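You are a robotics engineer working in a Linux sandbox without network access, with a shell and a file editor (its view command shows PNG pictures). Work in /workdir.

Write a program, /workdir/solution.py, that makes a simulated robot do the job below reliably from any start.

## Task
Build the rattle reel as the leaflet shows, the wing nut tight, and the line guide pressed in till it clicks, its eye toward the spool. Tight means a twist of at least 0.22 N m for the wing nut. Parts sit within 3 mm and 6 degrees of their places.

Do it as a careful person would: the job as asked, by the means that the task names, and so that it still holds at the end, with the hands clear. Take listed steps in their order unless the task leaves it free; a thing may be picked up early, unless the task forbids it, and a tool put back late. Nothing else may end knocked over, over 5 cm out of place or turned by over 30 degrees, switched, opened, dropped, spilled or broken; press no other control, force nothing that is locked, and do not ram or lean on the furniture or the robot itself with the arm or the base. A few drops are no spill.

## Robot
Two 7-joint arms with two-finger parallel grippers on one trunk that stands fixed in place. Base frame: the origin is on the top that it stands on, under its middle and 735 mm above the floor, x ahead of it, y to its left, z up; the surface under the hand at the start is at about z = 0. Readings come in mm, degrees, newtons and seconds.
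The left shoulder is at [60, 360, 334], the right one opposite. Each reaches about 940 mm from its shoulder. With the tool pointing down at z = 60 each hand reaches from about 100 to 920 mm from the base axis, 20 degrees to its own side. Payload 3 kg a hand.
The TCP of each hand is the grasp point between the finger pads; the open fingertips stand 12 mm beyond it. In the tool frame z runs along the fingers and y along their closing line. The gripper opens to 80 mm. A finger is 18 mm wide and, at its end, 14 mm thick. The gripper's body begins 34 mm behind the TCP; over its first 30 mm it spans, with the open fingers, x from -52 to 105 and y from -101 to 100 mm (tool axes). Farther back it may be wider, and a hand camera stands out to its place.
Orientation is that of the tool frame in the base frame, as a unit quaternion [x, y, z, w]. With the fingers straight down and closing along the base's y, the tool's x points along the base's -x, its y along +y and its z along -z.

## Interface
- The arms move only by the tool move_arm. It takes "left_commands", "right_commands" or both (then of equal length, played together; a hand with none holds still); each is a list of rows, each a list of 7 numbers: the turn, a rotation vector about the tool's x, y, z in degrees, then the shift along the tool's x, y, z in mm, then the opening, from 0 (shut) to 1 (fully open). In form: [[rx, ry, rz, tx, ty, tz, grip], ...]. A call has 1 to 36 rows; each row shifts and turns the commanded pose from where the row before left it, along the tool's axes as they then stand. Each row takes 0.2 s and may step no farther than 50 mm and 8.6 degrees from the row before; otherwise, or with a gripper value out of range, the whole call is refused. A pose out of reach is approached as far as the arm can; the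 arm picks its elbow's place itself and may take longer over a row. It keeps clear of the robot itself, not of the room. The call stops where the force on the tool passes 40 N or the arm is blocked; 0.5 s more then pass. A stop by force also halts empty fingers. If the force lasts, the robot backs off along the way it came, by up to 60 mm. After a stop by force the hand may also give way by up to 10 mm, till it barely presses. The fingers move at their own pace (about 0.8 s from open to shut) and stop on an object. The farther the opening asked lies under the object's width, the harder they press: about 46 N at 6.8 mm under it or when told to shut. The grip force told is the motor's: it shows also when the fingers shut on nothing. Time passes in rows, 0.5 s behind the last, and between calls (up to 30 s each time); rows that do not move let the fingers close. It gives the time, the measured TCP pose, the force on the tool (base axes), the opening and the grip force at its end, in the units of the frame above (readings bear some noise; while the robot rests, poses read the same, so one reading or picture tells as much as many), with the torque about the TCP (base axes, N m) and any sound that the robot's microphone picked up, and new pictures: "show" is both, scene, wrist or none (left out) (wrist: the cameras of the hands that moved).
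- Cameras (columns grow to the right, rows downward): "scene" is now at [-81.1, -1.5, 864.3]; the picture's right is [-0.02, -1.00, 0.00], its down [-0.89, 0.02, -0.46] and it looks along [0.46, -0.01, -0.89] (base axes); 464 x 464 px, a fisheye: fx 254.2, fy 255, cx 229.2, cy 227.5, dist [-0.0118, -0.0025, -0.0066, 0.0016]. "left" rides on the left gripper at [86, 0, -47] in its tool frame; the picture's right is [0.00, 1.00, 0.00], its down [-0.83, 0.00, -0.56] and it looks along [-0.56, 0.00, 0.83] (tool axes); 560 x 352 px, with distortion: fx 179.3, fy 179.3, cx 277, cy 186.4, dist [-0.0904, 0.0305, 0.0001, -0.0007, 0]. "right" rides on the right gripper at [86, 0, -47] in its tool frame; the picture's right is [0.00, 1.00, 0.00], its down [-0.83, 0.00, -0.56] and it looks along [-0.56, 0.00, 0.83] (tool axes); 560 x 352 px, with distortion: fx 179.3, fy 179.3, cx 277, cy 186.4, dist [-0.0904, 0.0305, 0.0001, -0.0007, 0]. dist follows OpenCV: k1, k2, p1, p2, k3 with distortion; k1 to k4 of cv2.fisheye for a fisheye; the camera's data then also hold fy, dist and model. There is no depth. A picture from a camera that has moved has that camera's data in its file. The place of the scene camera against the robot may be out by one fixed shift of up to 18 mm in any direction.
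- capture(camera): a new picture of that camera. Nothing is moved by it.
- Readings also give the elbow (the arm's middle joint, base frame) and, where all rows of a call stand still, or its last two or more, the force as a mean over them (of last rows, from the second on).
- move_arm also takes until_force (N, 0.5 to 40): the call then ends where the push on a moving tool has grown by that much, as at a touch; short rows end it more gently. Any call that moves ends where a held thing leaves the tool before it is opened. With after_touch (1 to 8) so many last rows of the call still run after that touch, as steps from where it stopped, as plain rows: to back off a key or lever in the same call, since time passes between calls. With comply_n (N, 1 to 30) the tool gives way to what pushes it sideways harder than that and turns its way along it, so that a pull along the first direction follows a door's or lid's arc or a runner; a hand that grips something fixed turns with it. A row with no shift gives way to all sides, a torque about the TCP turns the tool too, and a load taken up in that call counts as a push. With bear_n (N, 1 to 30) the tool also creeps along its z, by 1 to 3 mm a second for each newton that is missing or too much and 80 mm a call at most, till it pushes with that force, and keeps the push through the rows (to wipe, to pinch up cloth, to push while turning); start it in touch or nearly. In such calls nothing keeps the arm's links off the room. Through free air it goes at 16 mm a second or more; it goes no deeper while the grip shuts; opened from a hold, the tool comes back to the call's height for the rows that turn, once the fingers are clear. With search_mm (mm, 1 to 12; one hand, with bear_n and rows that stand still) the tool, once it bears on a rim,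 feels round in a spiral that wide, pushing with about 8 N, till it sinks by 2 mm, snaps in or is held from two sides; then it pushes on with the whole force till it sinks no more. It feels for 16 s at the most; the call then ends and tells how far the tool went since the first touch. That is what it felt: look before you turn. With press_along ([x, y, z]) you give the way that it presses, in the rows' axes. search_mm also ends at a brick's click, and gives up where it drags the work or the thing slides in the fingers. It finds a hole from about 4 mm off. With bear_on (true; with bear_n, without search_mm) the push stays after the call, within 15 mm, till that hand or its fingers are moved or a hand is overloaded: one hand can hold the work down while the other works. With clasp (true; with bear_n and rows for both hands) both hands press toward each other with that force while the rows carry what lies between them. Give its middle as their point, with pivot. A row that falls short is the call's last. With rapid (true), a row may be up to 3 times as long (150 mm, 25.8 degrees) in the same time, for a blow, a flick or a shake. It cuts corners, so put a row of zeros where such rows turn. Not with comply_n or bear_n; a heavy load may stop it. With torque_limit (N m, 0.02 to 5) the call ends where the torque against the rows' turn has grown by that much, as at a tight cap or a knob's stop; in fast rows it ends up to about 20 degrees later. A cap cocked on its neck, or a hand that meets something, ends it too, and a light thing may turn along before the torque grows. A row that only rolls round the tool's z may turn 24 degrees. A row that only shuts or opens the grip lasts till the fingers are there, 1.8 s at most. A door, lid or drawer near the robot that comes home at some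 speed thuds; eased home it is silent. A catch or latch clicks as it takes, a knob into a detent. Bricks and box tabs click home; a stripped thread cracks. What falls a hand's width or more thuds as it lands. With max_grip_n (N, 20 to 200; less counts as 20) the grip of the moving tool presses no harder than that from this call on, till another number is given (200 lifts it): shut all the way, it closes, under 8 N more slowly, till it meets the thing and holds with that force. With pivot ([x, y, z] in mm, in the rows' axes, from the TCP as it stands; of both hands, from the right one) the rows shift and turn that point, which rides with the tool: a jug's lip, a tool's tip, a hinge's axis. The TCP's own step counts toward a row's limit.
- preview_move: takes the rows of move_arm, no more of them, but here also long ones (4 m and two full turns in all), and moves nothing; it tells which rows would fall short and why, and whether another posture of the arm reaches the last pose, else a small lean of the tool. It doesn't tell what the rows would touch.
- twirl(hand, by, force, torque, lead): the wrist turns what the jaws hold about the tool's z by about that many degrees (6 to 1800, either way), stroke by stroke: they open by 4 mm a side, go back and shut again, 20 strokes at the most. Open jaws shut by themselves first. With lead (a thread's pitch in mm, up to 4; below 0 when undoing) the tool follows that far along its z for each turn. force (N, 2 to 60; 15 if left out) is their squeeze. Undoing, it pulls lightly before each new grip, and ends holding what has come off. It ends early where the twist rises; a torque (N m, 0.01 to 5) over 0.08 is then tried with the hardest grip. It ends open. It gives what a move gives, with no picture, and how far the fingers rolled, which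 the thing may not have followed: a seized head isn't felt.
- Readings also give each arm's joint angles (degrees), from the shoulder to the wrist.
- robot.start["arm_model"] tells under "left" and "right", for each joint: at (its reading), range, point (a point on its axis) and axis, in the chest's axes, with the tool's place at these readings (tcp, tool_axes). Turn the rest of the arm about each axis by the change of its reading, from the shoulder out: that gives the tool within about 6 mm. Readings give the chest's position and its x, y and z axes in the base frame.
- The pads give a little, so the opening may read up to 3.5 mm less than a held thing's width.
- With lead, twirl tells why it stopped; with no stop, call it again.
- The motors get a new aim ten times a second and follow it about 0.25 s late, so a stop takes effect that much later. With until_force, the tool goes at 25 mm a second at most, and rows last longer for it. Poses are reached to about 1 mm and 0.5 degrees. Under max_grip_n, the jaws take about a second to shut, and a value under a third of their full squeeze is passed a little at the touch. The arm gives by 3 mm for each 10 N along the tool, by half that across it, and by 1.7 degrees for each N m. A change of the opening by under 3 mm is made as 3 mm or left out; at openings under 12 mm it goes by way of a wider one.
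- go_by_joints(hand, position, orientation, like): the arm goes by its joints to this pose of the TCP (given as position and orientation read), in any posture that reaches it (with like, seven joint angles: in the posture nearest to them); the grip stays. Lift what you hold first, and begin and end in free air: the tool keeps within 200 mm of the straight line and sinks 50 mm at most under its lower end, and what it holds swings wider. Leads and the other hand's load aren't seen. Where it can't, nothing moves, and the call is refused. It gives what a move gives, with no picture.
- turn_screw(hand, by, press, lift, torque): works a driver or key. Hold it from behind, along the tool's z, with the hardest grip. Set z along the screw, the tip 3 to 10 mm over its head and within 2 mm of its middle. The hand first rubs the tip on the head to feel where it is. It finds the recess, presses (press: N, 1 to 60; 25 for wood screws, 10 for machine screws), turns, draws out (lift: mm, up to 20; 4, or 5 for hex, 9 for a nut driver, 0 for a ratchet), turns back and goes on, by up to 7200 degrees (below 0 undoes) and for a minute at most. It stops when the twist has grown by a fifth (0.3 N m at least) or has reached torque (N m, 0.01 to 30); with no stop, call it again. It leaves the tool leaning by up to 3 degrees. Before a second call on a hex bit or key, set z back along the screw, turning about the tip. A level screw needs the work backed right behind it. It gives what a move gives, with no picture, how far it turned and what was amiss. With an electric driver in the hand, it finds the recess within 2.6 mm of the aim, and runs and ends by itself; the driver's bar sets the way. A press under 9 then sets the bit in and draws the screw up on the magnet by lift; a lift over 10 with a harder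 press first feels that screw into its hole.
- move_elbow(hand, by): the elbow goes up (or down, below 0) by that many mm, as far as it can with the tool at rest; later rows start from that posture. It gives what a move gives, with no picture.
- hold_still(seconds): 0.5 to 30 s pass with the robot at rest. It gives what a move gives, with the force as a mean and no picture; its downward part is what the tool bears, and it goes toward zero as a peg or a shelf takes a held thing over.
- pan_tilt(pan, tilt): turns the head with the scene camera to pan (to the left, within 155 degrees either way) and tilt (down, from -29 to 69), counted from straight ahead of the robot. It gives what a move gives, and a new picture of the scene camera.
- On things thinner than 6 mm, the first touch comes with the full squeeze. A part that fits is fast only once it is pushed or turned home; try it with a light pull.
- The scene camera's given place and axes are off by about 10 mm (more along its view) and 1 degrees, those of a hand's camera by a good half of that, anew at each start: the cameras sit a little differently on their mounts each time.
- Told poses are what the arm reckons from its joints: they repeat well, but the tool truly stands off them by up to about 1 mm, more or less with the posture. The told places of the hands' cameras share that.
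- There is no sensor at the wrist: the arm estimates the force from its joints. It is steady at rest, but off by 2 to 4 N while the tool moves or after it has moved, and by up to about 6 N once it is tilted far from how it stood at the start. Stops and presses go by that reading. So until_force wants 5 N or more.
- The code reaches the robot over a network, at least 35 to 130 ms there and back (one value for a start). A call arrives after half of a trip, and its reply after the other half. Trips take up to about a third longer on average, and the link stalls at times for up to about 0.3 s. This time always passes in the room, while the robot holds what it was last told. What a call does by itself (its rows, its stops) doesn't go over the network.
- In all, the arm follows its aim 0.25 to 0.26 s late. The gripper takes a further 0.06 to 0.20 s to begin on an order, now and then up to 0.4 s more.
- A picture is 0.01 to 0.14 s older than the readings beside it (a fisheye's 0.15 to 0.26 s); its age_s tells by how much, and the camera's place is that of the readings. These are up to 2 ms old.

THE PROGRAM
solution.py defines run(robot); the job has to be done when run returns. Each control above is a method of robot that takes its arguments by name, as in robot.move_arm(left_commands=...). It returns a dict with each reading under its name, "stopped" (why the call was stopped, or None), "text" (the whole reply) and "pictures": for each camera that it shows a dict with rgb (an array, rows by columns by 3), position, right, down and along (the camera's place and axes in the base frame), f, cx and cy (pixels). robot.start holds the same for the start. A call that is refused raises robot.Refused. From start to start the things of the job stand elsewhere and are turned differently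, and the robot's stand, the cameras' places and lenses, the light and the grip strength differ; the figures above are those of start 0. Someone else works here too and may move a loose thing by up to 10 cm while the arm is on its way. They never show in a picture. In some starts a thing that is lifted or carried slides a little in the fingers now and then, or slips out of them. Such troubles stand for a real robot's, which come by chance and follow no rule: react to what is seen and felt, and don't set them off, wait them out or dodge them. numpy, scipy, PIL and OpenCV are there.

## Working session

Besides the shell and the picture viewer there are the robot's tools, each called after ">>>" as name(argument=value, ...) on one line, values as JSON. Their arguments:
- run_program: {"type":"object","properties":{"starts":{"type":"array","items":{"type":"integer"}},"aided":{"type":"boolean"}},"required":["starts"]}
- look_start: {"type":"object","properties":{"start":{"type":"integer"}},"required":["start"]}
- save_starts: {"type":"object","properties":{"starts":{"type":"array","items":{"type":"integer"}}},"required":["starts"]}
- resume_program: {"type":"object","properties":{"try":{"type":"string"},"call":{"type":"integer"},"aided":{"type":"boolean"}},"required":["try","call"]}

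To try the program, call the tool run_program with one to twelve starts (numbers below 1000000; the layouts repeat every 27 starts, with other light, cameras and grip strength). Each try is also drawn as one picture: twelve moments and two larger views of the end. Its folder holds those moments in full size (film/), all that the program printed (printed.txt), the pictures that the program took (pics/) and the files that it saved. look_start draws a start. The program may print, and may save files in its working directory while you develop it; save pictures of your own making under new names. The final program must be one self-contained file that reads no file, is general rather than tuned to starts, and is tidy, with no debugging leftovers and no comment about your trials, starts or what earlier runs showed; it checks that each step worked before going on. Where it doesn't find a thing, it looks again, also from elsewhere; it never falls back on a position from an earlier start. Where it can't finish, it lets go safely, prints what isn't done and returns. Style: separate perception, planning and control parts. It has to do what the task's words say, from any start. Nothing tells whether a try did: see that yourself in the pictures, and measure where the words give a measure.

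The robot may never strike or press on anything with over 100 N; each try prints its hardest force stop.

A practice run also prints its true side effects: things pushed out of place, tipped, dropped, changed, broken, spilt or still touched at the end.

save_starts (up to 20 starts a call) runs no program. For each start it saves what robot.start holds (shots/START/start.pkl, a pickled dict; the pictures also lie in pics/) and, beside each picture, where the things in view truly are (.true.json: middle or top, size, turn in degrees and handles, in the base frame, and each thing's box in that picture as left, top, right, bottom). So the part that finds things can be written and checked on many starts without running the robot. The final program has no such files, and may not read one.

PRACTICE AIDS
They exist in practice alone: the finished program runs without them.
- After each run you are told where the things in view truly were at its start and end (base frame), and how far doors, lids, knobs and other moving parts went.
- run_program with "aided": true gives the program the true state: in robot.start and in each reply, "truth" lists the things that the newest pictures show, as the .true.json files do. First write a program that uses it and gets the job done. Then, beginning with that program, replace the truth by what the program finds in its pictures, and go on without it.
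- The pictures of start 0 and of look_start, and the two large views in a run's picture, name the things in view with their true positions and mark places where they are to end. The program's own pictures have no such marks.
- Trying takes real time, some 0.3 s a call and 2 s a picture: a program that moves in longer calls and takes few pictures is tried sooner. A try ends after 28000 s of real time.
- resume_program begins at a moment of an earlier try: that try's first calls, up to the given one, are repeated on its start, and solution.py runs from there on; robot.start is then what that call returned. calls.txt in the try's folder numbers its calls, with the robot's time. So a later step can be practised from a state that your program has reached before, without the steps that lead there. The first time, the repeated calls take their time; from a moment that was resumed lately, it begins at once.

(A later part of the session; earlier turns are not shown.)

```bash
cd /workdir; cat src/a_head.py src/b_kit.py
```

```text
"""Builds the rattle reel with two arms.

The file has five parts: the kit's shapes, perception, planning, control and the job itself.
Lengths are in mm, forces in N, angles in degrees; poses are in the robot's base frame.
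"""
import copy
import functools
import itertools
from collections import Counter
from typing import NamedTuple

import cv2
import numpy as np
from scipy.ndimage import maximum_filter1d
from scipy.spatial.transform import Rotation

# ======================================================================================
# Geometry
# ======================================================================================

EX, EY, EZ = np.eye(3)
HANDS = ("left", "right")


def unit(v):
    v = np.asarray(v, float)
    return v / np.maximum(np.linalg.norm(v, axis=-1, keepdims=True), 1e-12)


def turn(axis, degrees):
    return Rotation.from_rotvec(unit(axis) * np.radians(degrees)).as_matrix()


def turn_between(a, b):
    """The least rotation that takes direction a to direction b."""
    axis = np.cross(a, b)
    if np.linalg.norm(axis) < 1e-9:
        axis = np.cross(a, EX if abs(a[0]) < 0.9 else EY)
    return turn(axis, angle_between(a, b))


def angle_between(a, b):
    return float(np.degrees(np.arccos(np.clip(unit(a) @ unit(b), -1, 1))))


def heading_of(v):
    return float(np.degrees(np.arctan2(v[1], v[0])))


def toward(heading):
    return np.array([np.cos(np.radians(heading)), np.sin(np.radians(heading)), 0.0])


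def wrap(angle, period=360.0):
    return (angle + period / 2) % period - period / 2


class Pose:
    """A rigid placement. pose(points) maps points out of it, a @ b chains two."""

    def __init__(self, p=(0, 0, 0), R=None):
        self.p = np.array(p, float)
        self.R = np.eye(3) if R is None else np.array(R, float)

    def __call__(self, points):
        return np.asarray(points, float) @ self.R.T + self.p

    def __matmul__(self, other):
        return Pose(self(other.p), self.R @ other.R)

    def local(self, points):
        return (np.asarray(points, float) - self.p) @ self.R

    def inverse(self):
        return Pose(-self.p @ self.R, self.R.T)

    def shifted(self, step):
        return Pose(self.p + step, self.R)

    def turned(self, R, about=None):
        about = self.p if about is None else about
        return Pose(about + R @ (self.p - about), R @ self.R)

    @property
    def axis(self):
        return self.R[:, 2]

    @property
    def yaw(self):
        return heading_of(self.R[:, 0])

    @property
    def tilt(self):
        return angle_between(self.axis, EZ)


def upright(p, yaw=0.0):
    return Pose(p, turn(EZ, yaw))


def tool_down(heading, lean=0.0):
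    """Tool axes with the camera looking along the heading; a lean swings the fingers that way."""
    return turn(EZ, heading) @ np.diag([-1.0, 1.0, -1.0]) @ turn(EY, -lean)


class Shape:
    """Edges that a thing shows and the solids that it fills, in its own frame."""

    def __init__(self):
        self.rings, self.walls, self.lines = [], [], []
        self.cylinders, self.boxes = [], []

    def ring(self, r, z, at=(0, 0), dark=False, frame=None):
        self.rings.append(((frame or Pose()) @ Pose([*at, z]), r, dark))
        return self

    def wall(self, r0, z0, r1, z1, at=(0, 0)):
        self.walls.append((np.array([*at, 0.0]), r0, z0, r1, z1))
        return self

    def line(self, *corners):
        corners = np.array(corners, float)
        self.lines += zip(corners[:-1], corners[1:])
        return self

    def solid_cylinder(self, r, z0, z1, at=(0, 0), frame=None):
        self.cylinders.append(((frame or Pose()) @ Pose([*at, (z0 + z1) / 2]), r, (z1 - z0) / 2))
        return self

    def solid_box(self, low, high, frame=None):
        low, high = np.minimum(low, high), np.maximum(low, high)
        self.boxes.append(((frame or Pose()) @ Pose((low + high) / 2), (high - low) / 2))
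        return self

    def cylinder(self, r, z0, z1, at=(0, 0), foot=True):
        if foot:
            self.ring(r, z0, at)
        return self.ring(r, z1, at).wall(r, z0, r, z1, at).solid_cylinder(r, z0, z1, at)

    def block(self, low, high):
        (x0, y0, _), (x1, y1, z) = low, high
        return self.line((x0, y0, z), (x1, y0, z), (x1, y1, z), (x0, y1, z), (x0, y0, z)).solid_box(low, high)

    def edges(self, eye):
        """Points on the edges seen from the eye, their tangents, and 1 where the inside is dark."""
        points, tangents, dark = [np.zeros((0, 3))], [np.zeros((0, 3))], [np.zeros(0)]
        for frame, r, is_dark in self.rings:
            a = np.linspace(0, 2 * np.pi, int(np.clip(5 * r, 16, 120)), endpoint=False)
            points.append(frame(r * np.c_[np.cos(a), np.sin(a), 0 * a]))
            tangents.append(np.c_[-np.sin(a), np.cos(a), 0 * a] @ frame.R.T)
            dark.append(np.full(len(a), float(is_dark)))
        segments = list(self.lines)
        for centre, r0, z0, r1, z1 in self.walls:
            gap = eye - centre
            r_at_eye = r0 + (r1 - r0) * (gap[2] - z0) / (z1 - z0)
            spread = np.degrees(np.arccos(np.clip(r_at_eye / max(np.hypot(*gap[:2]), 1e-6), -1, 1)))
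            for side in (-1, 1):
                out = toward(heading_of(gap) + side * spread)
                segments.append((centre + r0 * out + z0 * EZ, centre + r1 * out + z1 * EZ))
        for k, (a, b) in enumerate(segments):
            length = np.linalg.norm(b - a)
            count = int(np.clip(length / (1.2 if k >= len(self.lines) or length < 30 else 3.0), 3, 70))
            points.append(a + np.outer((np.arange(count) + 1) / (count + 1), b - a))
            tangents.append(np.tile(unit(b - a), (count, 1)))
            dark.append(np.zeros(count))
        return np.vstack(points), np.vstack(tangents), np.concatenate(dark)

    def spheres(self):
        """Middles and radii of spheres round the solids, the boxes first."""
        return (np.array([solid[0].p for solid in self.boxes + self.cylinders]).reshape(-1, 3),
                np.array([np.linalg.norm(half) for _, half in self.boxes] +
                         [np.hypot(r, half) for _, r, half in self.cylinders]))

    def hides(self, eye, points, grow=0.0):
        """Which of the points lie behind or inside this shape's solids."""
        hidden = np.zeros(len(points), bool)
        middles, radii = self.spheres[0] - eye, self.spheres[1] + 2 * abs(grow)
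        near = (middles ** 2).sum(1) - (unit(points - eye) @ middles.T) ** 2 < radii ** 2
        for k in np.flatnonzero(near.any(0)):
            frame, *size = (self.boxes + self.cylinders)[k]
            start = frame.local(eye)
            way = frame.local(points[near[:, k]]) - start + 1e-9
            t0, t1 = (-size[-1] - grow - start) / way, (size[-1] + grow - start) / way
            enter, leave = np.minimum(t0, t1), np.maximum(t0, t1)
            if len(size) == 2:
                a, b = (way[:, :2] ** 2).sum(1), way[:, :2] @ start[:2]
                root = np.sqrt(np.maximum(b * b - a * (start[:2] @ start[:2] - (size[0] + grow) ** 2), 0))
                enter[:, :2], leave[:, :2] = ((-b - root) / a)[:, None], ((-b + root) / a)[:, None]
            hidden[near[:, k]] |= np.maximum(enter.max(1), 0) < np.minimum(leave.min(1), 1)
        return hidden

    def hulls(self):
        """For each solid, the corner points that span it."""
        signs = np.array(list(itertools.product((-1, 1), repeat=3)))
        rim = np.array([toward(a) + side * EZ for a in range(0, 360, 15) for side in (-1, 1)])
        return ([frame(signs * half) for frame, half in self.boxes] +
                [frame(rim * [r, r, half]) for frame, r, half in self.cylinders])

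    def corners(self):
        return np.vstack(self.hulls)

    def creases(self):
        """Points along all the edges of the boxes."""
        lines = [np.linspace(a, b, int(np.linalg.norm(b - a)) + 2) for hull in self.hulls[:len(self.boxes)]
                 for (i, a), (k, b) in itertools.combinations(enumerate(hull), 2) if i ^ k in (1, 2, 4)]
        return np.vstack([np.zeros((0, 3)), *lines])

    @property
    def middle(self):
        return (self.corners.min(0) + self.corners.max(0)) / 2

    @property
    def radius(self):
        return np.linalg.norm(self.corners - self.middle, axis=1).max()

    def skin(self, step):
        """Points on the faces of the solids, at most a step apart."""
        def ticks(half):
            return np.linspace(-half, half, int(2 * half / step) + 2)

        points = []
        for frame, half in self.boxes:
            q = np.stack(np.meshgrid(*map(ticks, half)), -1).reshape(-1, 3)
            points.append(frame(q[(np.abs(q) > half - 1e-6).any(1)]))
        for frame, r, half in self.cylinders:
            around = np.array([toward(a) for a in np.linspace(0, 360, int(6.3 * r / step) + 6, endpoint=False)])
            points += [frame(r * around + z * EZ) for z in ticks(half)]
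            points += [frame(x * around + z * EZ) for z in (-half, half) for x in np.arange(step / 2, r, step)]
        return np.vstack(points)

    def distance(self, points):
        """Signed distance of the points from this shape's solids."""
        best = np.full(len(points), np.inf)
        gaps = [np.abs(frame.local(points)) - half for frame, half in self.boxes]
        for frame, r, half in self.cylinders:
            q = frame.local(points)
            gaps.append(np.c_[np.hypot(q[:, 0], q[:, 1]) - r, np.abs(q[:, 2]) - half])
        for gap in gaps:
            best = np.minimum(best, np.linalg.norm(np.maximum(gap, 0), axis=1) + np.minimum(gap.max(1), 0))
        return best


class Body:
    """A shape at a pose."""

    def __init__(self, shape, pose, name=""):
        self.shape, self.pose, self.name = shape, pose, name

    def at(self, pose):
        return Body(self.shape, pose, self.name)

    @property
    def middle(self):
        return self.pose(self.shape.middle)

    @property
    def lowest(self):
        return self.pose(self.shape.corners)[:, 2].min()

    @property
    def highest(self):
        return self.pose(self.shape.corners)[:, 2].max()

    def hides(self, eye, points, grow=0.0):
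        return self.shape.hides(self.pose.local(eye), self.pose.local(points), grow)

    def distance(self, points):
        return self.shape.distance(self.pose.local(points))


def resting(shape, place, R):
    """The pose of a shape that is turned so, with its middle over the place and its lowest point on it."""
    body = Body(shape, Pose(place - R @ shape.middle, R))
    return body.pose.shifted((place[2] - body.lowest) * EZ)


# ======================================================================================
# The kit and the robot: shapes in their own frames (a part's origin is the middle of its foot)
# ======================================================================================

BOARD_TOP = 12.0
BOARD_HALF = (280.0, 140.0)
BRACKET_ON_BOARD = Pose([0, -45, BOARD_TOP])
LEAFLET_BEHIND_BOARD = Pose([10, 168, 0])
BRACKET_TOP = 19.0
AXLE_AT, AXLE_TOP = (22.5, 0.0), 116.0
NUT_SEAT = 103.0
THREAD, PITCH = 7.7, 1.25  # how far the wing nut is screwed down to its seat, and how far by one turn
GUIDE_HOLE_AT = (-57.5, 0.0)
DISC_RADIUS, DISC_TOP = 52.0, 12.0
RUNG_HOLES = [38.1 * toward(60 * k)[:2] for k in range(6)]
BELL_PINS = [22.0 * toward(30 + 120 * k)[:2] for k in range(3)]
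PIN_TOP = 41.0

# Where the board holds the parts that have a holder.
HOLDERS = {
    "bushing": [(0, 80, 12)],
    "washer": [(60, 80, 20)],
    "rung": [(x, y, 16) for x in (150, 200, 250) for y in (35, 90)],
    "guide": [(250, -95, 18)],
}


def board_shape():
    shape = Shape().block((-BOARD_HALF[0], -BOARD_HALF[1], 0), (*BOARD_HALF, BOARD_TOP))
    for y in (35, 90):
        shape.block((130, y - 13, 12), (270, y + 13, 30))
    for x, y, _ in HOLDERS["rung"]:
        shape.ring(5.3, 30, (x, y), dark=True)
    shape.block((237, -108, 12), (263, -82, 27))
    for end, side in itertools.product((-1, 1), repeat=2):
        shape.block((end * 53.5, -45 + side * 38.5, 12), (end * 83.5, -45 + side * 48.5, 20))
    for end in (-1, 1):
        shape.block((end * 83.5, -70, 12), (end * 93.5, -20, 20))
    for x in (150, 200, 250):
        shape.solid_cylinder(1.6, 12, 22, (x, -35))
    shape.solid_cylinder(3.5, 12, 22, (-60, 80)).solid_cylinder(3.5, 12, 34, (0, 80))
    return shape.solid_cylinder(3.5, 12, 26, (60, 80)).solid_cylinder(8, 12, 20, (60, 80))


def bracket_shape():
    shape = Shape().block((-82.3, -37.4, 0), (82.3, 37.4, BRACKET_TOP))
    return shape.cylinder(4, BRACKET_TOP, AXLE_TOP - 0.7, AXLE_AT).ring(4, BRACKET_TOP, GUIDE_HOLE_AT, dark=True)


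def spool_shape(hub_radius, height, pins=(), rungs=()):
    shape = Shape().cylinder(DISC_RADIUS, 0, DISC_TOP).cylinder(hub_radius, DISC_TOP, height)
    shape.ring(6.5, height, dark=True)
    for at in RUNG_HOLES:
        if any(np.linalg.norm(at - rung) < 5 for rung in rungs):
            shape.cylinder(4.95, DISC_TOP, 54.8, at, foot=False)
        else:
            shape.ring(5.1, DISC_TOP - (0.7 if pins else 0.0), at, dark=True)
    for at in pins:
        shape.wall(1.5, DISC_TOP, 1.5, PIN_TOP - 1, at).solid_cylinder(1.5, DISC_TOP, PIN_TOP, at)
    return shape


def bell_shape():
    shape = Shape().ring(8.5, 0.5).ring(4.0, 17.4).ring(2.3, 17.9, dark=True)
    profile = [(8.5, 0.5), (7.25, 5.0), (6.8, 12.0), (5.7, 15.5), (4.1, 17.3)]
    for (r0, z0), (r1, z1) in zip(profile, profile[1:]):
        shape.wall(r0, z0, r1, z1).solid_cylinder(r1, 0, z1)
    return shape.solid_cylinder(8.5, 0, 0.8).solid_cylinder(7.8, 0, 2.5)


def nut_shape():
    shape = Shape().cylinder(8.9, 0, 10.3).ring(4.0, 10.3, dark=True).ring(4.0, 0, dark=True)
    for side in (-1, 1):
        wing = Pose([side * 13.9, 0, 14.1], turn(EX, 90))
        shape.ring(6.45, -1.9, frame=wing).ring(6.45, 1.9, frame=wing).solid_cylinder(6.45, -1.9, 1.9, frame=wing)
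    return shape


def guide_shape():
    shape = Shape().ring(6.3, 9).wall(6.3, 9, 6.3, 42).solid_cylinder(6.3, 9, 43).solid_cylinder(4, 0, 9)
    eye = Pose([0, 0, 52], turn(EY, 90))
    for x in (-3.15, 3.15):
        shape.ring(9, x, frame=eye).ring(4.5, x, frame=eye)
    return shape.solid_cylinder(9, -3.15, 3.15, frame=eye)


def leaflet_shape():
    """The sheet leans back from its foot, which is the origin."""
    sheet = Pose(R=turn(EX, 63))
    shape = Shape().line(*sheet([(-210, 0, 0), (-210, 297, 0), (210, 297, 0), (210, 0, 0), (-210, 0, 0)]))
    for y in range(0, 297, 27):
        shape.solid_box((-210, y, -6), (210, y + 27, 0), sheet)
    return shape


def stand_shape():
    """The feet of the head's mast and of the arms."""
    shape = Shape().solid_cylinder(48, 0, 140).solid_box((-105, -28, 85), (78, 28, 115))
    for y in (-360, 360):
        shape.solid_cylinder(75, 0, 140, (60, y))
        shape.solid_box((-95, y - 100, 0), (95, y + 100, 25)).solid_box((-95, y - 75, 0), (60, y + 75, 140))
    return shape


BOARD = board_shape()
LABEL = Shape().solid_box((-265, -134.5, 0), (-155, -118.5, BOARD_TOP + 1))
LEAFLET = leaflet_shape()
STAND = stand_shape()
MASTS = Shape().solid_cylinder(35, 0, 900).solid_cylinder(75, 0, 400, (60, 360)).solid_cylinder(75, 0, 400, (60, -360))
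BRACKET = bracket_shape()
SHAPES = {
    "spacer": Shape().cylinder(12, 0, 12).ring(4.2, 12, dark=True).ring(4.2, 0, dark=True),
    "bushing": Shape().cylinder(6.2, 0.7, 68.3).ring(4.3, 68.3, dark=True),
    "red half": spool_shape(11, 44, BELL_PINS),
    "bell": bell_shape(),
    "rung": Shape().cylinder(4.95, 1.2, 50.8),
    "cream half": spool_shape(13, 24),
    "washer": Shape().cylinder(12.9, 0, 3).ring(4.4, 3),
    "wing nut": nut_shape(),
    "guide": guide_shape(),
}

# How a part is turned when it has come to rest other than on its foot.
LYING = {"spacer": turn(EX, 90), "bushing": turn(EX, 90), "bell": turn(EX, 97), "rung": turn(EX, 90),
         "wing nut": turn(EX, 123), "guide": turn(EY, 90)}
# These are told by their edges: a rung has the table's colour, and the bushing nearly the bracket's.
RODS = ("rung", "bushing")
# The turn about its axis after which a part looks the same; round parts aren't listed.
PERIODS = {"red half": 120, "cream half": 60, "wing nut": 180, "guide": 180}

# Colours against the board's, as logarithms of red / green, blue / green and green: the usual one,
# how it changes from shade to light, and how much it varies. Glossy things take on the colours round them.
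COLOURS = {
    "board": [((0.0, 0.0, -0.05), (0.0, 0.0, 0.3), 1.0)],
    "table": [((0.29, -0.42, 0.3), (-0.03, 0.09, 0.25), 1.0)],
    "spacer": [((0.16, -0.16, 0.6), (0.0, 0.02, 0.2), 1.0)],
    "bushing": [((0.52, -0.45, -0.8), (-0.09, 0.15, 0.1), 1.0), ((0.52, -0.55, -0.15), (-0.09, 0.1, 0.35), 1.5)],
    "red half": [((0.95, -0.2, -0.5), (-0.3, 0.04, 0.4), 1.0)],
    "bell": [((0.39, -0.92, -0.12), (-0.07, 0.22, 0.3), 1.0)],
    "bell by the red half": [((0.75, -0.88, -0.62), (-0.24, 0.06, 0.4), 2.5)],
    "rung": [((0.29, -0.41, 0.42), (-0.03, 0.05, 0.2), 1.0)],
    "cream half": [((0.18, -0.22, 0.55), (-0.01, 0.03, 0.2), 1.0)],
    "washer": [((0.15, -0.09, -0.77), (0.0, 0.0, 0.12), 1.0)],
    "wing nut": [((0.16, -0.14, 0.1), (0.0, 0.02, 0.35), 1.0), ((0.26, -0.29, -0.14), (-0.02, 0.03, 0.15), 0.8)],
    "guide": [((-0.4, -0.52, -0.07), (0.1, 0.08, 0.15), 1.0)],
}

CAMERA_IN_TOOL = Pose([85.7, 0.0, -47.6], turn(EY, -34.2) @ turn(EZ, 90))
FINGERTIP = 12.3
FULL_OPENING = 80.0


@functools.lru_cache(maxsize=64)
def gripper_shape(opening):
    shape = Shape().solid_box((-23, -102, -60), (23, 102, -33))
    for side in (-1, 1):
        y = side * opening / 2
        shape.solid_box((-9, y, -6.5), (9, y + side * 14.5, FINGERTIP))
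        shape.solid_box((-10.5, y + side * 8, -14), (10.5, y + side * 21, -6.5))
        shape.solid_box((-10.5, y + side * 12, -34), (10.5, y + side * 26.5, -14))
    return shape


def finger_marks(opening):
    """The borders between the black pads and the white fingers."""
    shape = Shape()
    for side in (-1, 1):
        y = side * (opening / 2 + 9.0)
        out = y + side * 5.3
        shape.line((-7, y, -6.5), (9, y, -6.5), (9, y, 9.3), (9, out, 9.3), (9, out, -6.5))
    return shape
```

```bash
cd /workdir; cat src/c_vision.py
```

```text
# ======================================================================================
# Perception: cameras and edge fitting
# ======================================================================================

class Mount:
    """How a camera truly sits on its mount, against its told place (in the camera's axes)."""

    def __init__(self):
        self.error = Pose()
        self.board_colour = np.zeros(3)


class View:
    """One picture with the place that it was taken from."""

    def __init__(self, picture, mount, tool=None, opening=80.0):
        self.rgb = np.ascontiguousarray(picture["rgb"][:, :, :3])
        self.image = cv2.GaussianBlur(self.rgb.astype(np.float32), (0, 0), 0.6)
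        self.focal = np.array([picture["f"], picture.get("fy", picture["f"])], float)
        self.centre = np.array([picture["cx"], picture["cy"]], float)
        self.dist = np.r_[picture.get("dist", []), np.zeros(5)][:5]
        self.fisheye = picture.get("model") == "fisheye"
        axes = np.array([picture["right"], picture["down"], picture["along"]], float).T
        self.told = Pose(picture["position"], Rotation.from_matrix(axes).as_matrix())
        self.mount, self.tool, self.opening = mount, None, opening
        if tool is not None:
            self.tool = Pose(tool.p, self.told.R @ CAMERA_IN_TOOL.R.T)
            self.told = self.tool @ CAMERA_IN_TOOL
        self.drift = np.zeros(3)
        self.fields = {}

    @property
    def pose(self):
        return (self.told @ self.mount.error).shifted(self.drift)

    @property
    def eye(self):
        return self.pose.p

    def gripper(self):
        return [] if self.tool is None else [Body(gripper_shape(self.opening), self.tool.shifted(self.drift))]

    def project(self, points):
        """Pixels of the points, and which of them fall inside the picture."""
        q = self.pose.local(points)
        k = self.dist
        if self.fisheye:
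            side = np.maximum(np.hypot(q[:, 0], q[:, 1]), 1e-9)
            a = np.arctan2(side, q[:, 2])
            scale = a * (1 + k[0] * a ** 2 + k[1] * a ** 4 + k[2] * a ** 6 + k[3] * a ** 8) / side
            flat, ahead = q[:, :2] * scale[:, None], a < 1.05
        else:
            x, y = (q[:, :2] / np.maximum(q[:, 2:], 1e-3)).T
            r2 = x * x + y * y
            scale = 1 + k[0] * r2 + k[1] * r2 ** 2 + k[4] * r2 ** 3
            flat = np.c_[x * scale + 2 * k[2] * x * y + k[3] * (r2 + 2 * x * x),
                         y * scale + k[2] * (r2 + 2 * y * y) + 2 * k[3] * x * y]
            ahead = (q[:, 2] > 5) & (r2 < 3.5)
        pixels = np.clip(flat * self.focal + self.centre, -1e4, 1e4)
        size = np.array(self.rgb.shape[1::-1])
        return pixels, ahead & (pixels > 4).all(1) & (pixels < size - 5).all(1)

    def rays(self, pixels):
        K = np.array([[self.focal[0], 0, self.centre[0]], [0, self.focal[1], self.centre[1]], [0, 0, 1]])
        pixels = np.array(pixels, float).reshape(-1, 1, 2)
        if self.fisheye:
            flat = cv2.fisheye.undistortPoints(pixels, K, self.dist[:4])
        else:
            flat = cv2.undistortPointsIter(pixels, K, self.dist, None, None, (3, 40, 1e-8))
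        return unit(np.c_[flat[:, 0], np.ones(len(flat))]) @ self.pose.R.T

    def on_level(self, pixels, z):
        rays = self.rays(pixels)
        return self.eye + rays * ((z - self.eye[2]) / np.minimum(rays[:, 2], -1e-3))[:, None]

    def colours(self, pixels, image=None):
        """The picture's colours at an array of pixels of any shape."""
        image = self.image if image is None else image
        flat = np.asarray(pixels, np.float32).reshape(-1, 2)
        padded = np.resize(flat, (-(-len(flat) // 1000) * 1000, 2)).reshape(-1, 1000, 2)
        if not len(flat):
            return np.zeros((*np.shape(pixels)[:-1], image[0, 0].size))
        values = cv2.remap(image, padded, None, cv2.INTER_CUBIC, borderMode=cv2.BORDER_REPLICATE)
        return values.reshape(len(padded) * 1000, -1)[:len(flat)].reshape(*np.shape(pixels)[:-1], -1)

    def tones(self):
        red, green, blue = np.log(self.image + 6).transpose(2, 0, 1)
        return np.dstack([red - green, blue - green, green])

    def likeness(self, name):
        """Per pixel, 0 to 1: how much more it has this thing's colour than the board's or the table's."""
        def fitness(kind):
            total = 0.0
            for usual, shading, width in COLOURS[kind]:
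                spread = np.diag([0.04 * width, 0.045 * width, 0.16]) ** 2 + np.outer(shading, shading)
                gap = self.tones - self.mount.board_colour - usual
                total += np.exp(-0.5 * (gap @ np.linalg.inv(spread) * gap).sum(2))
            return total

        if name not in self.fields:
            own = fitness(name)
            if name == "bell":
                own += fitness("bell by the red half") * cv2.dilate(self.likeness("red half"), np.ones((25, 25)))
            share = (own / (own + fitness("board") + fitness("table") + 0.003)).astype(np.float32)
            self.fields[name] = cv2.medianBlur(share, 5)
        return self.fields[name]

    def sees(self, points, others=(), grow=0.5):
        seen = self.project(points)[1]
        for other in [*others, *self.gripper()]:
            seen[seen] = ~other.hides(self.eye, points[seen], grow)
        return seen


def visible_edges(view, body, others=(), on_gripper=False):
    """Points of the body's edges in view, with their pixels, normals in the picture and darkness."""
    points, tangents, dark = body.shape.edges(body.pose.local(view.eye))
    points, tangents = body.pose(points), tangents @ body.pose.R.T
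    lifted = points + 1.2 * unit(view.eye - points)
    seen = ~body.hides(view.eye, lifted, -0.3)
    seen &= view.project(points)[1] if on_gripper else view.sees(lifted, [b for b in others if b is not body], 0.8)
    points, tangents, dark = points[seen], tangents[seen], dark[seen]
    pixels = view.project(points)[0]
    along = unit(view.project(points + 0.1 * tangents)[0] - pixels)
    return points, pixels, np.c_[-along[:, 1], along[:, 0]], dark


def edge_strength(view, pixels, normals, dark, reach):
    """Contrast across each edge point at offsets along its normal: (offsets, strengths)."""
    offsets = np.arange(-reach - 1.0, reach + 1.01, 0.5)
    along = np.c_[normals[:, 1], -normals[:, 0]]
    across = pixels[:, None] + offsets[:, None] * normals[:, None]
    profile = sum(view.colours(across + side * along[:, None]) for side in (-0.8, 0.0, 0.8)) / 3
    slope = profile[:, 2:] - profile[:, :-2]
    strength = np.linalg.norm(slope, axis=2)
    return offsets[1:-1], np.where(dark[:, None] * slope.sum(2) < 0, 0.0, strength)


def match_edges(view, pixels, normals, dark, reach):
    """For each edge point: how far off along its normal the picture's edge lies, and a weight."""
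    offsets, strength = edge_strength(view, pixels, normals, dark, reach)
    before, here, after = strength[:, :-2], strength[:, 1:-1], strength[:, 2:]
    nearness = np.exp(-0.5 * (offsets[1:-1] / (0.6 * reach)) ** 2)
    merit = np.where((here > before) & (here >= after), np.sqrt(here) * nearness, 0.0)
    rows, best = np.arange(len(pixels)), merit.argmax(1)
    a, b, c = before[rows, best], here[rows, best], after[rows, best]
    offset = offsets[1:-1][best] + 0.25 * (a - c) / np.minimum(a - 2 * b + c, -1e-6)
    found = merit[rows, best] > 0
    return np.where(found, offset, 0.0), found * np.clip((b - 3.0) / 12.0, 0, 1)


def fit(views, free, others=(), reaches=(4, 3, 2, 1.5, 1.5), mount=None, drift=0.0, focus=None):
    """Moves bodies till their edges lie on those of the pictures; gives the share that matched.

    free lists (body, sigmas) or (body, sigmas, frame): how far the body may shift along (mm) and
    turn about (degrees) the frame's axes. With mount, those are the same for the cameras' mounts,
    which the fingers then help to fix; drift is how far each view may stand off its told place.
    Edges near the focus count most.
    """
    mounts = list({id(v.mount): v.mount for v in views}.values()) if mount is not None else []
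    to_radians = np.array([1, 1, 1, *[np.pi / 180] * 3])
    sigmas = np.concatenate([np.array(f[1]) * to_radians for f in free] +
                            [np.array(mount) * to_radians for _ in mounts] + [np.full(3 * len(views), drift)])
    frames = [f[2] if len(f) > 2 else Pose(f[0].pose.p) for f in free]
    bodies = [f[0] for f in free]
    first_view = 6 * (len(free) + len(mounts))
    total = np.zeros(len(sigmas))
    share = 0.0
    for reach in reaches:
        rows, misses, weights = [], [], []
        for v, view in enumerate(views):
            items = list(enumerate(bodies))
            if mounts and view.tool is not None:
                items.append((None, Body(finger_marks(view.opening), view.tool.shifted(view.drift))))
            for b, body in items:
                points, pixels, normals, dark = visible_edges(view, body, [*bodies, *others], b is None)
                if not len(points):
                    continue
                miss, weight = match_edges(view, pixels, normals, dark, reach)
                if focus is not None:
                    weight = weight / (1 + (np.linalg.norm(points - focus, axis=1) / 70) ** 2)
                g = np.stack([((view.project(points + 0.05 * e)[0] - pixels) * normals).sum(1) / 0.05
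                              for e in np.eye(3)], 1)
                J = np.zeros((len(points), len(sigmas)))
                if b is not None:
                    J[:, 6 * b:6 * b + 6] = np.c_[g @ frames[b].R, np.cross(points - frames[b].p, g) @ frames[b].R]
                    J[:, first_view + 3 * v:first_view + 3 * v + 3] = -g
                if mounts:
                    m, cam = 6 * (len(free) + mounts.index(view.mount)), view.pose
                    J[:, m:m + 6] = -np.c_[g @ cam.R, np.cross(points - cam.p, g) @ cam.R]
                rows.append(J * sigmas)
                misses.append(miss)
                weights.append(weight)
        if not rows:
            return 0.0
        J, miss, weight = np.vstack(rows), np.concatenate(misses), np.concatenate(weights)
        step = np.zeros(len(sigmas))
        for scale in (0.7 * reach, 0.5 * reach, 0.35 * reach, 0.3 * reach):
            w = weight / (1 + ((miss - J @ step) / scale) ** 2) ** 2 / 0.7 ** 2
            step = np.linalg.solve(J.T @ (J * w[:, None]) + np.eye(len(step)), J.T @ (w * miss) - total)
        share = float(np.mean(weight * (np.abs(miss - J @ step) < 0.7)))
        total += step
        step = step * sigmas
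        for b, body in enumerate(bodies):
            shift, spin = frames[b].R @ step[6 * b:6 * b + 3], frames[b].R @ step[6 * b + 3:6 * b + 6]
            body.pose = body.pose.turned(Rotation.from_rotvec(spin).as_matrix(), frames[b].p).shifted(shift)
            frames[b] = frames[b].shifted(shift)
        for k, m in enumerate(mounts):
            d = step[6 * (len(free) + k):][:6]
            m.error = m.error @ Pose(d[:3], Rotation.from_rotvec(d[3:]).as_matrix())
        for v, view in enumerate(views):
            view.drift = view.drift + step[first_view + 3 * v:][:3]
    return share


def edge_field(view, blur):
    """Per pixel, the doubled direction of the edge there; its length nears 1 on a clear edge."""
    if blur not in view.fields:
        gx = cv2.Sobel(view.image, cv2.CV_32F, 1, 0, scale=0.25)
        gy = cv2.Sobel(view.image, cv2.CV_32F, 0, 1, scale=0.25)
        xx, yy, xy = (gx * gx).sum(2), (gy * gy).sum(2), (gx * gy).sum(2)
        field = np.dstack([xx - yy, 2 * xy]) / (xx + yy + 12.0 ** 2)[:, :, None]
        view.fields[blur] = cv2.GaussianBlur(field, (0, 0), blur)
    return view.fields[blur]


def apart_from(view, bodies):
    """A copy of the view in which a scan doesn't find the edges that these bodies explain."""
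    known = np.zeros(view.rgb.shape[:2], np.uint8)
    for body in bodies:
        points = body.pose(np.vstack([body.shape.creases, body.shape.edges(body.pose.local(view.eye))[0]]))
        pixels = view.project(points[view.sees(points + 1.2 * unit(view.eye - points), bodies, -0.3)])[0]
        known[tuple(np.rint(pixels).astype(int).T[::-1])] = 1
    rest = copy.copy(view)
    rest.fields = {**view.fields, 1.0: edge_field(view, 1.0) * (1 - cv2.dilate(known, np.ones((5, 5))))[:, :, None]}
    return rest


def scan(views, body, shifts, others=(), blur=1.0, most=250, on_gripper=False):
    """How well the body's edges agree with the pictures (-1 to 1) at each of the shifts."""
    score, count = np.zeros(len(shifts)), 0
    for view in views:
        points, _, normals, _ = visible_edges(view, body, others, on_gripper)
        keep = slice(None, None, len(points) // most + 1)
        points, (nx, ny) = points[keep], normals[keep].T
        if len(points):
            pixels = view.project((points + shifts[:, None]).reshape(-1, 3))[0]
            size = np.array(view.rgb.shape[1::-1])
            col, row = np.clip(np.rint(pixels), 0, size - 1).astype(int).T
            field = edge_field(view, blur)[row, col].reshape(len(shifts), -1, 2)
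            score += field[:, :, 0] @ (nx * nx - ny * ny) + field[:, :, 1] @ (2 * nx * ny)
            count += len(points)
    return score / max(count, 20)


def grid(reach, step, axes=(EX, EY)):
    ticks = np.arange(-round(reach / step), round(reach / step) + 1) * step
    return np.array(list(itertools.product(ticks, repeat=len(axes)))) @ np.array(axes)
```

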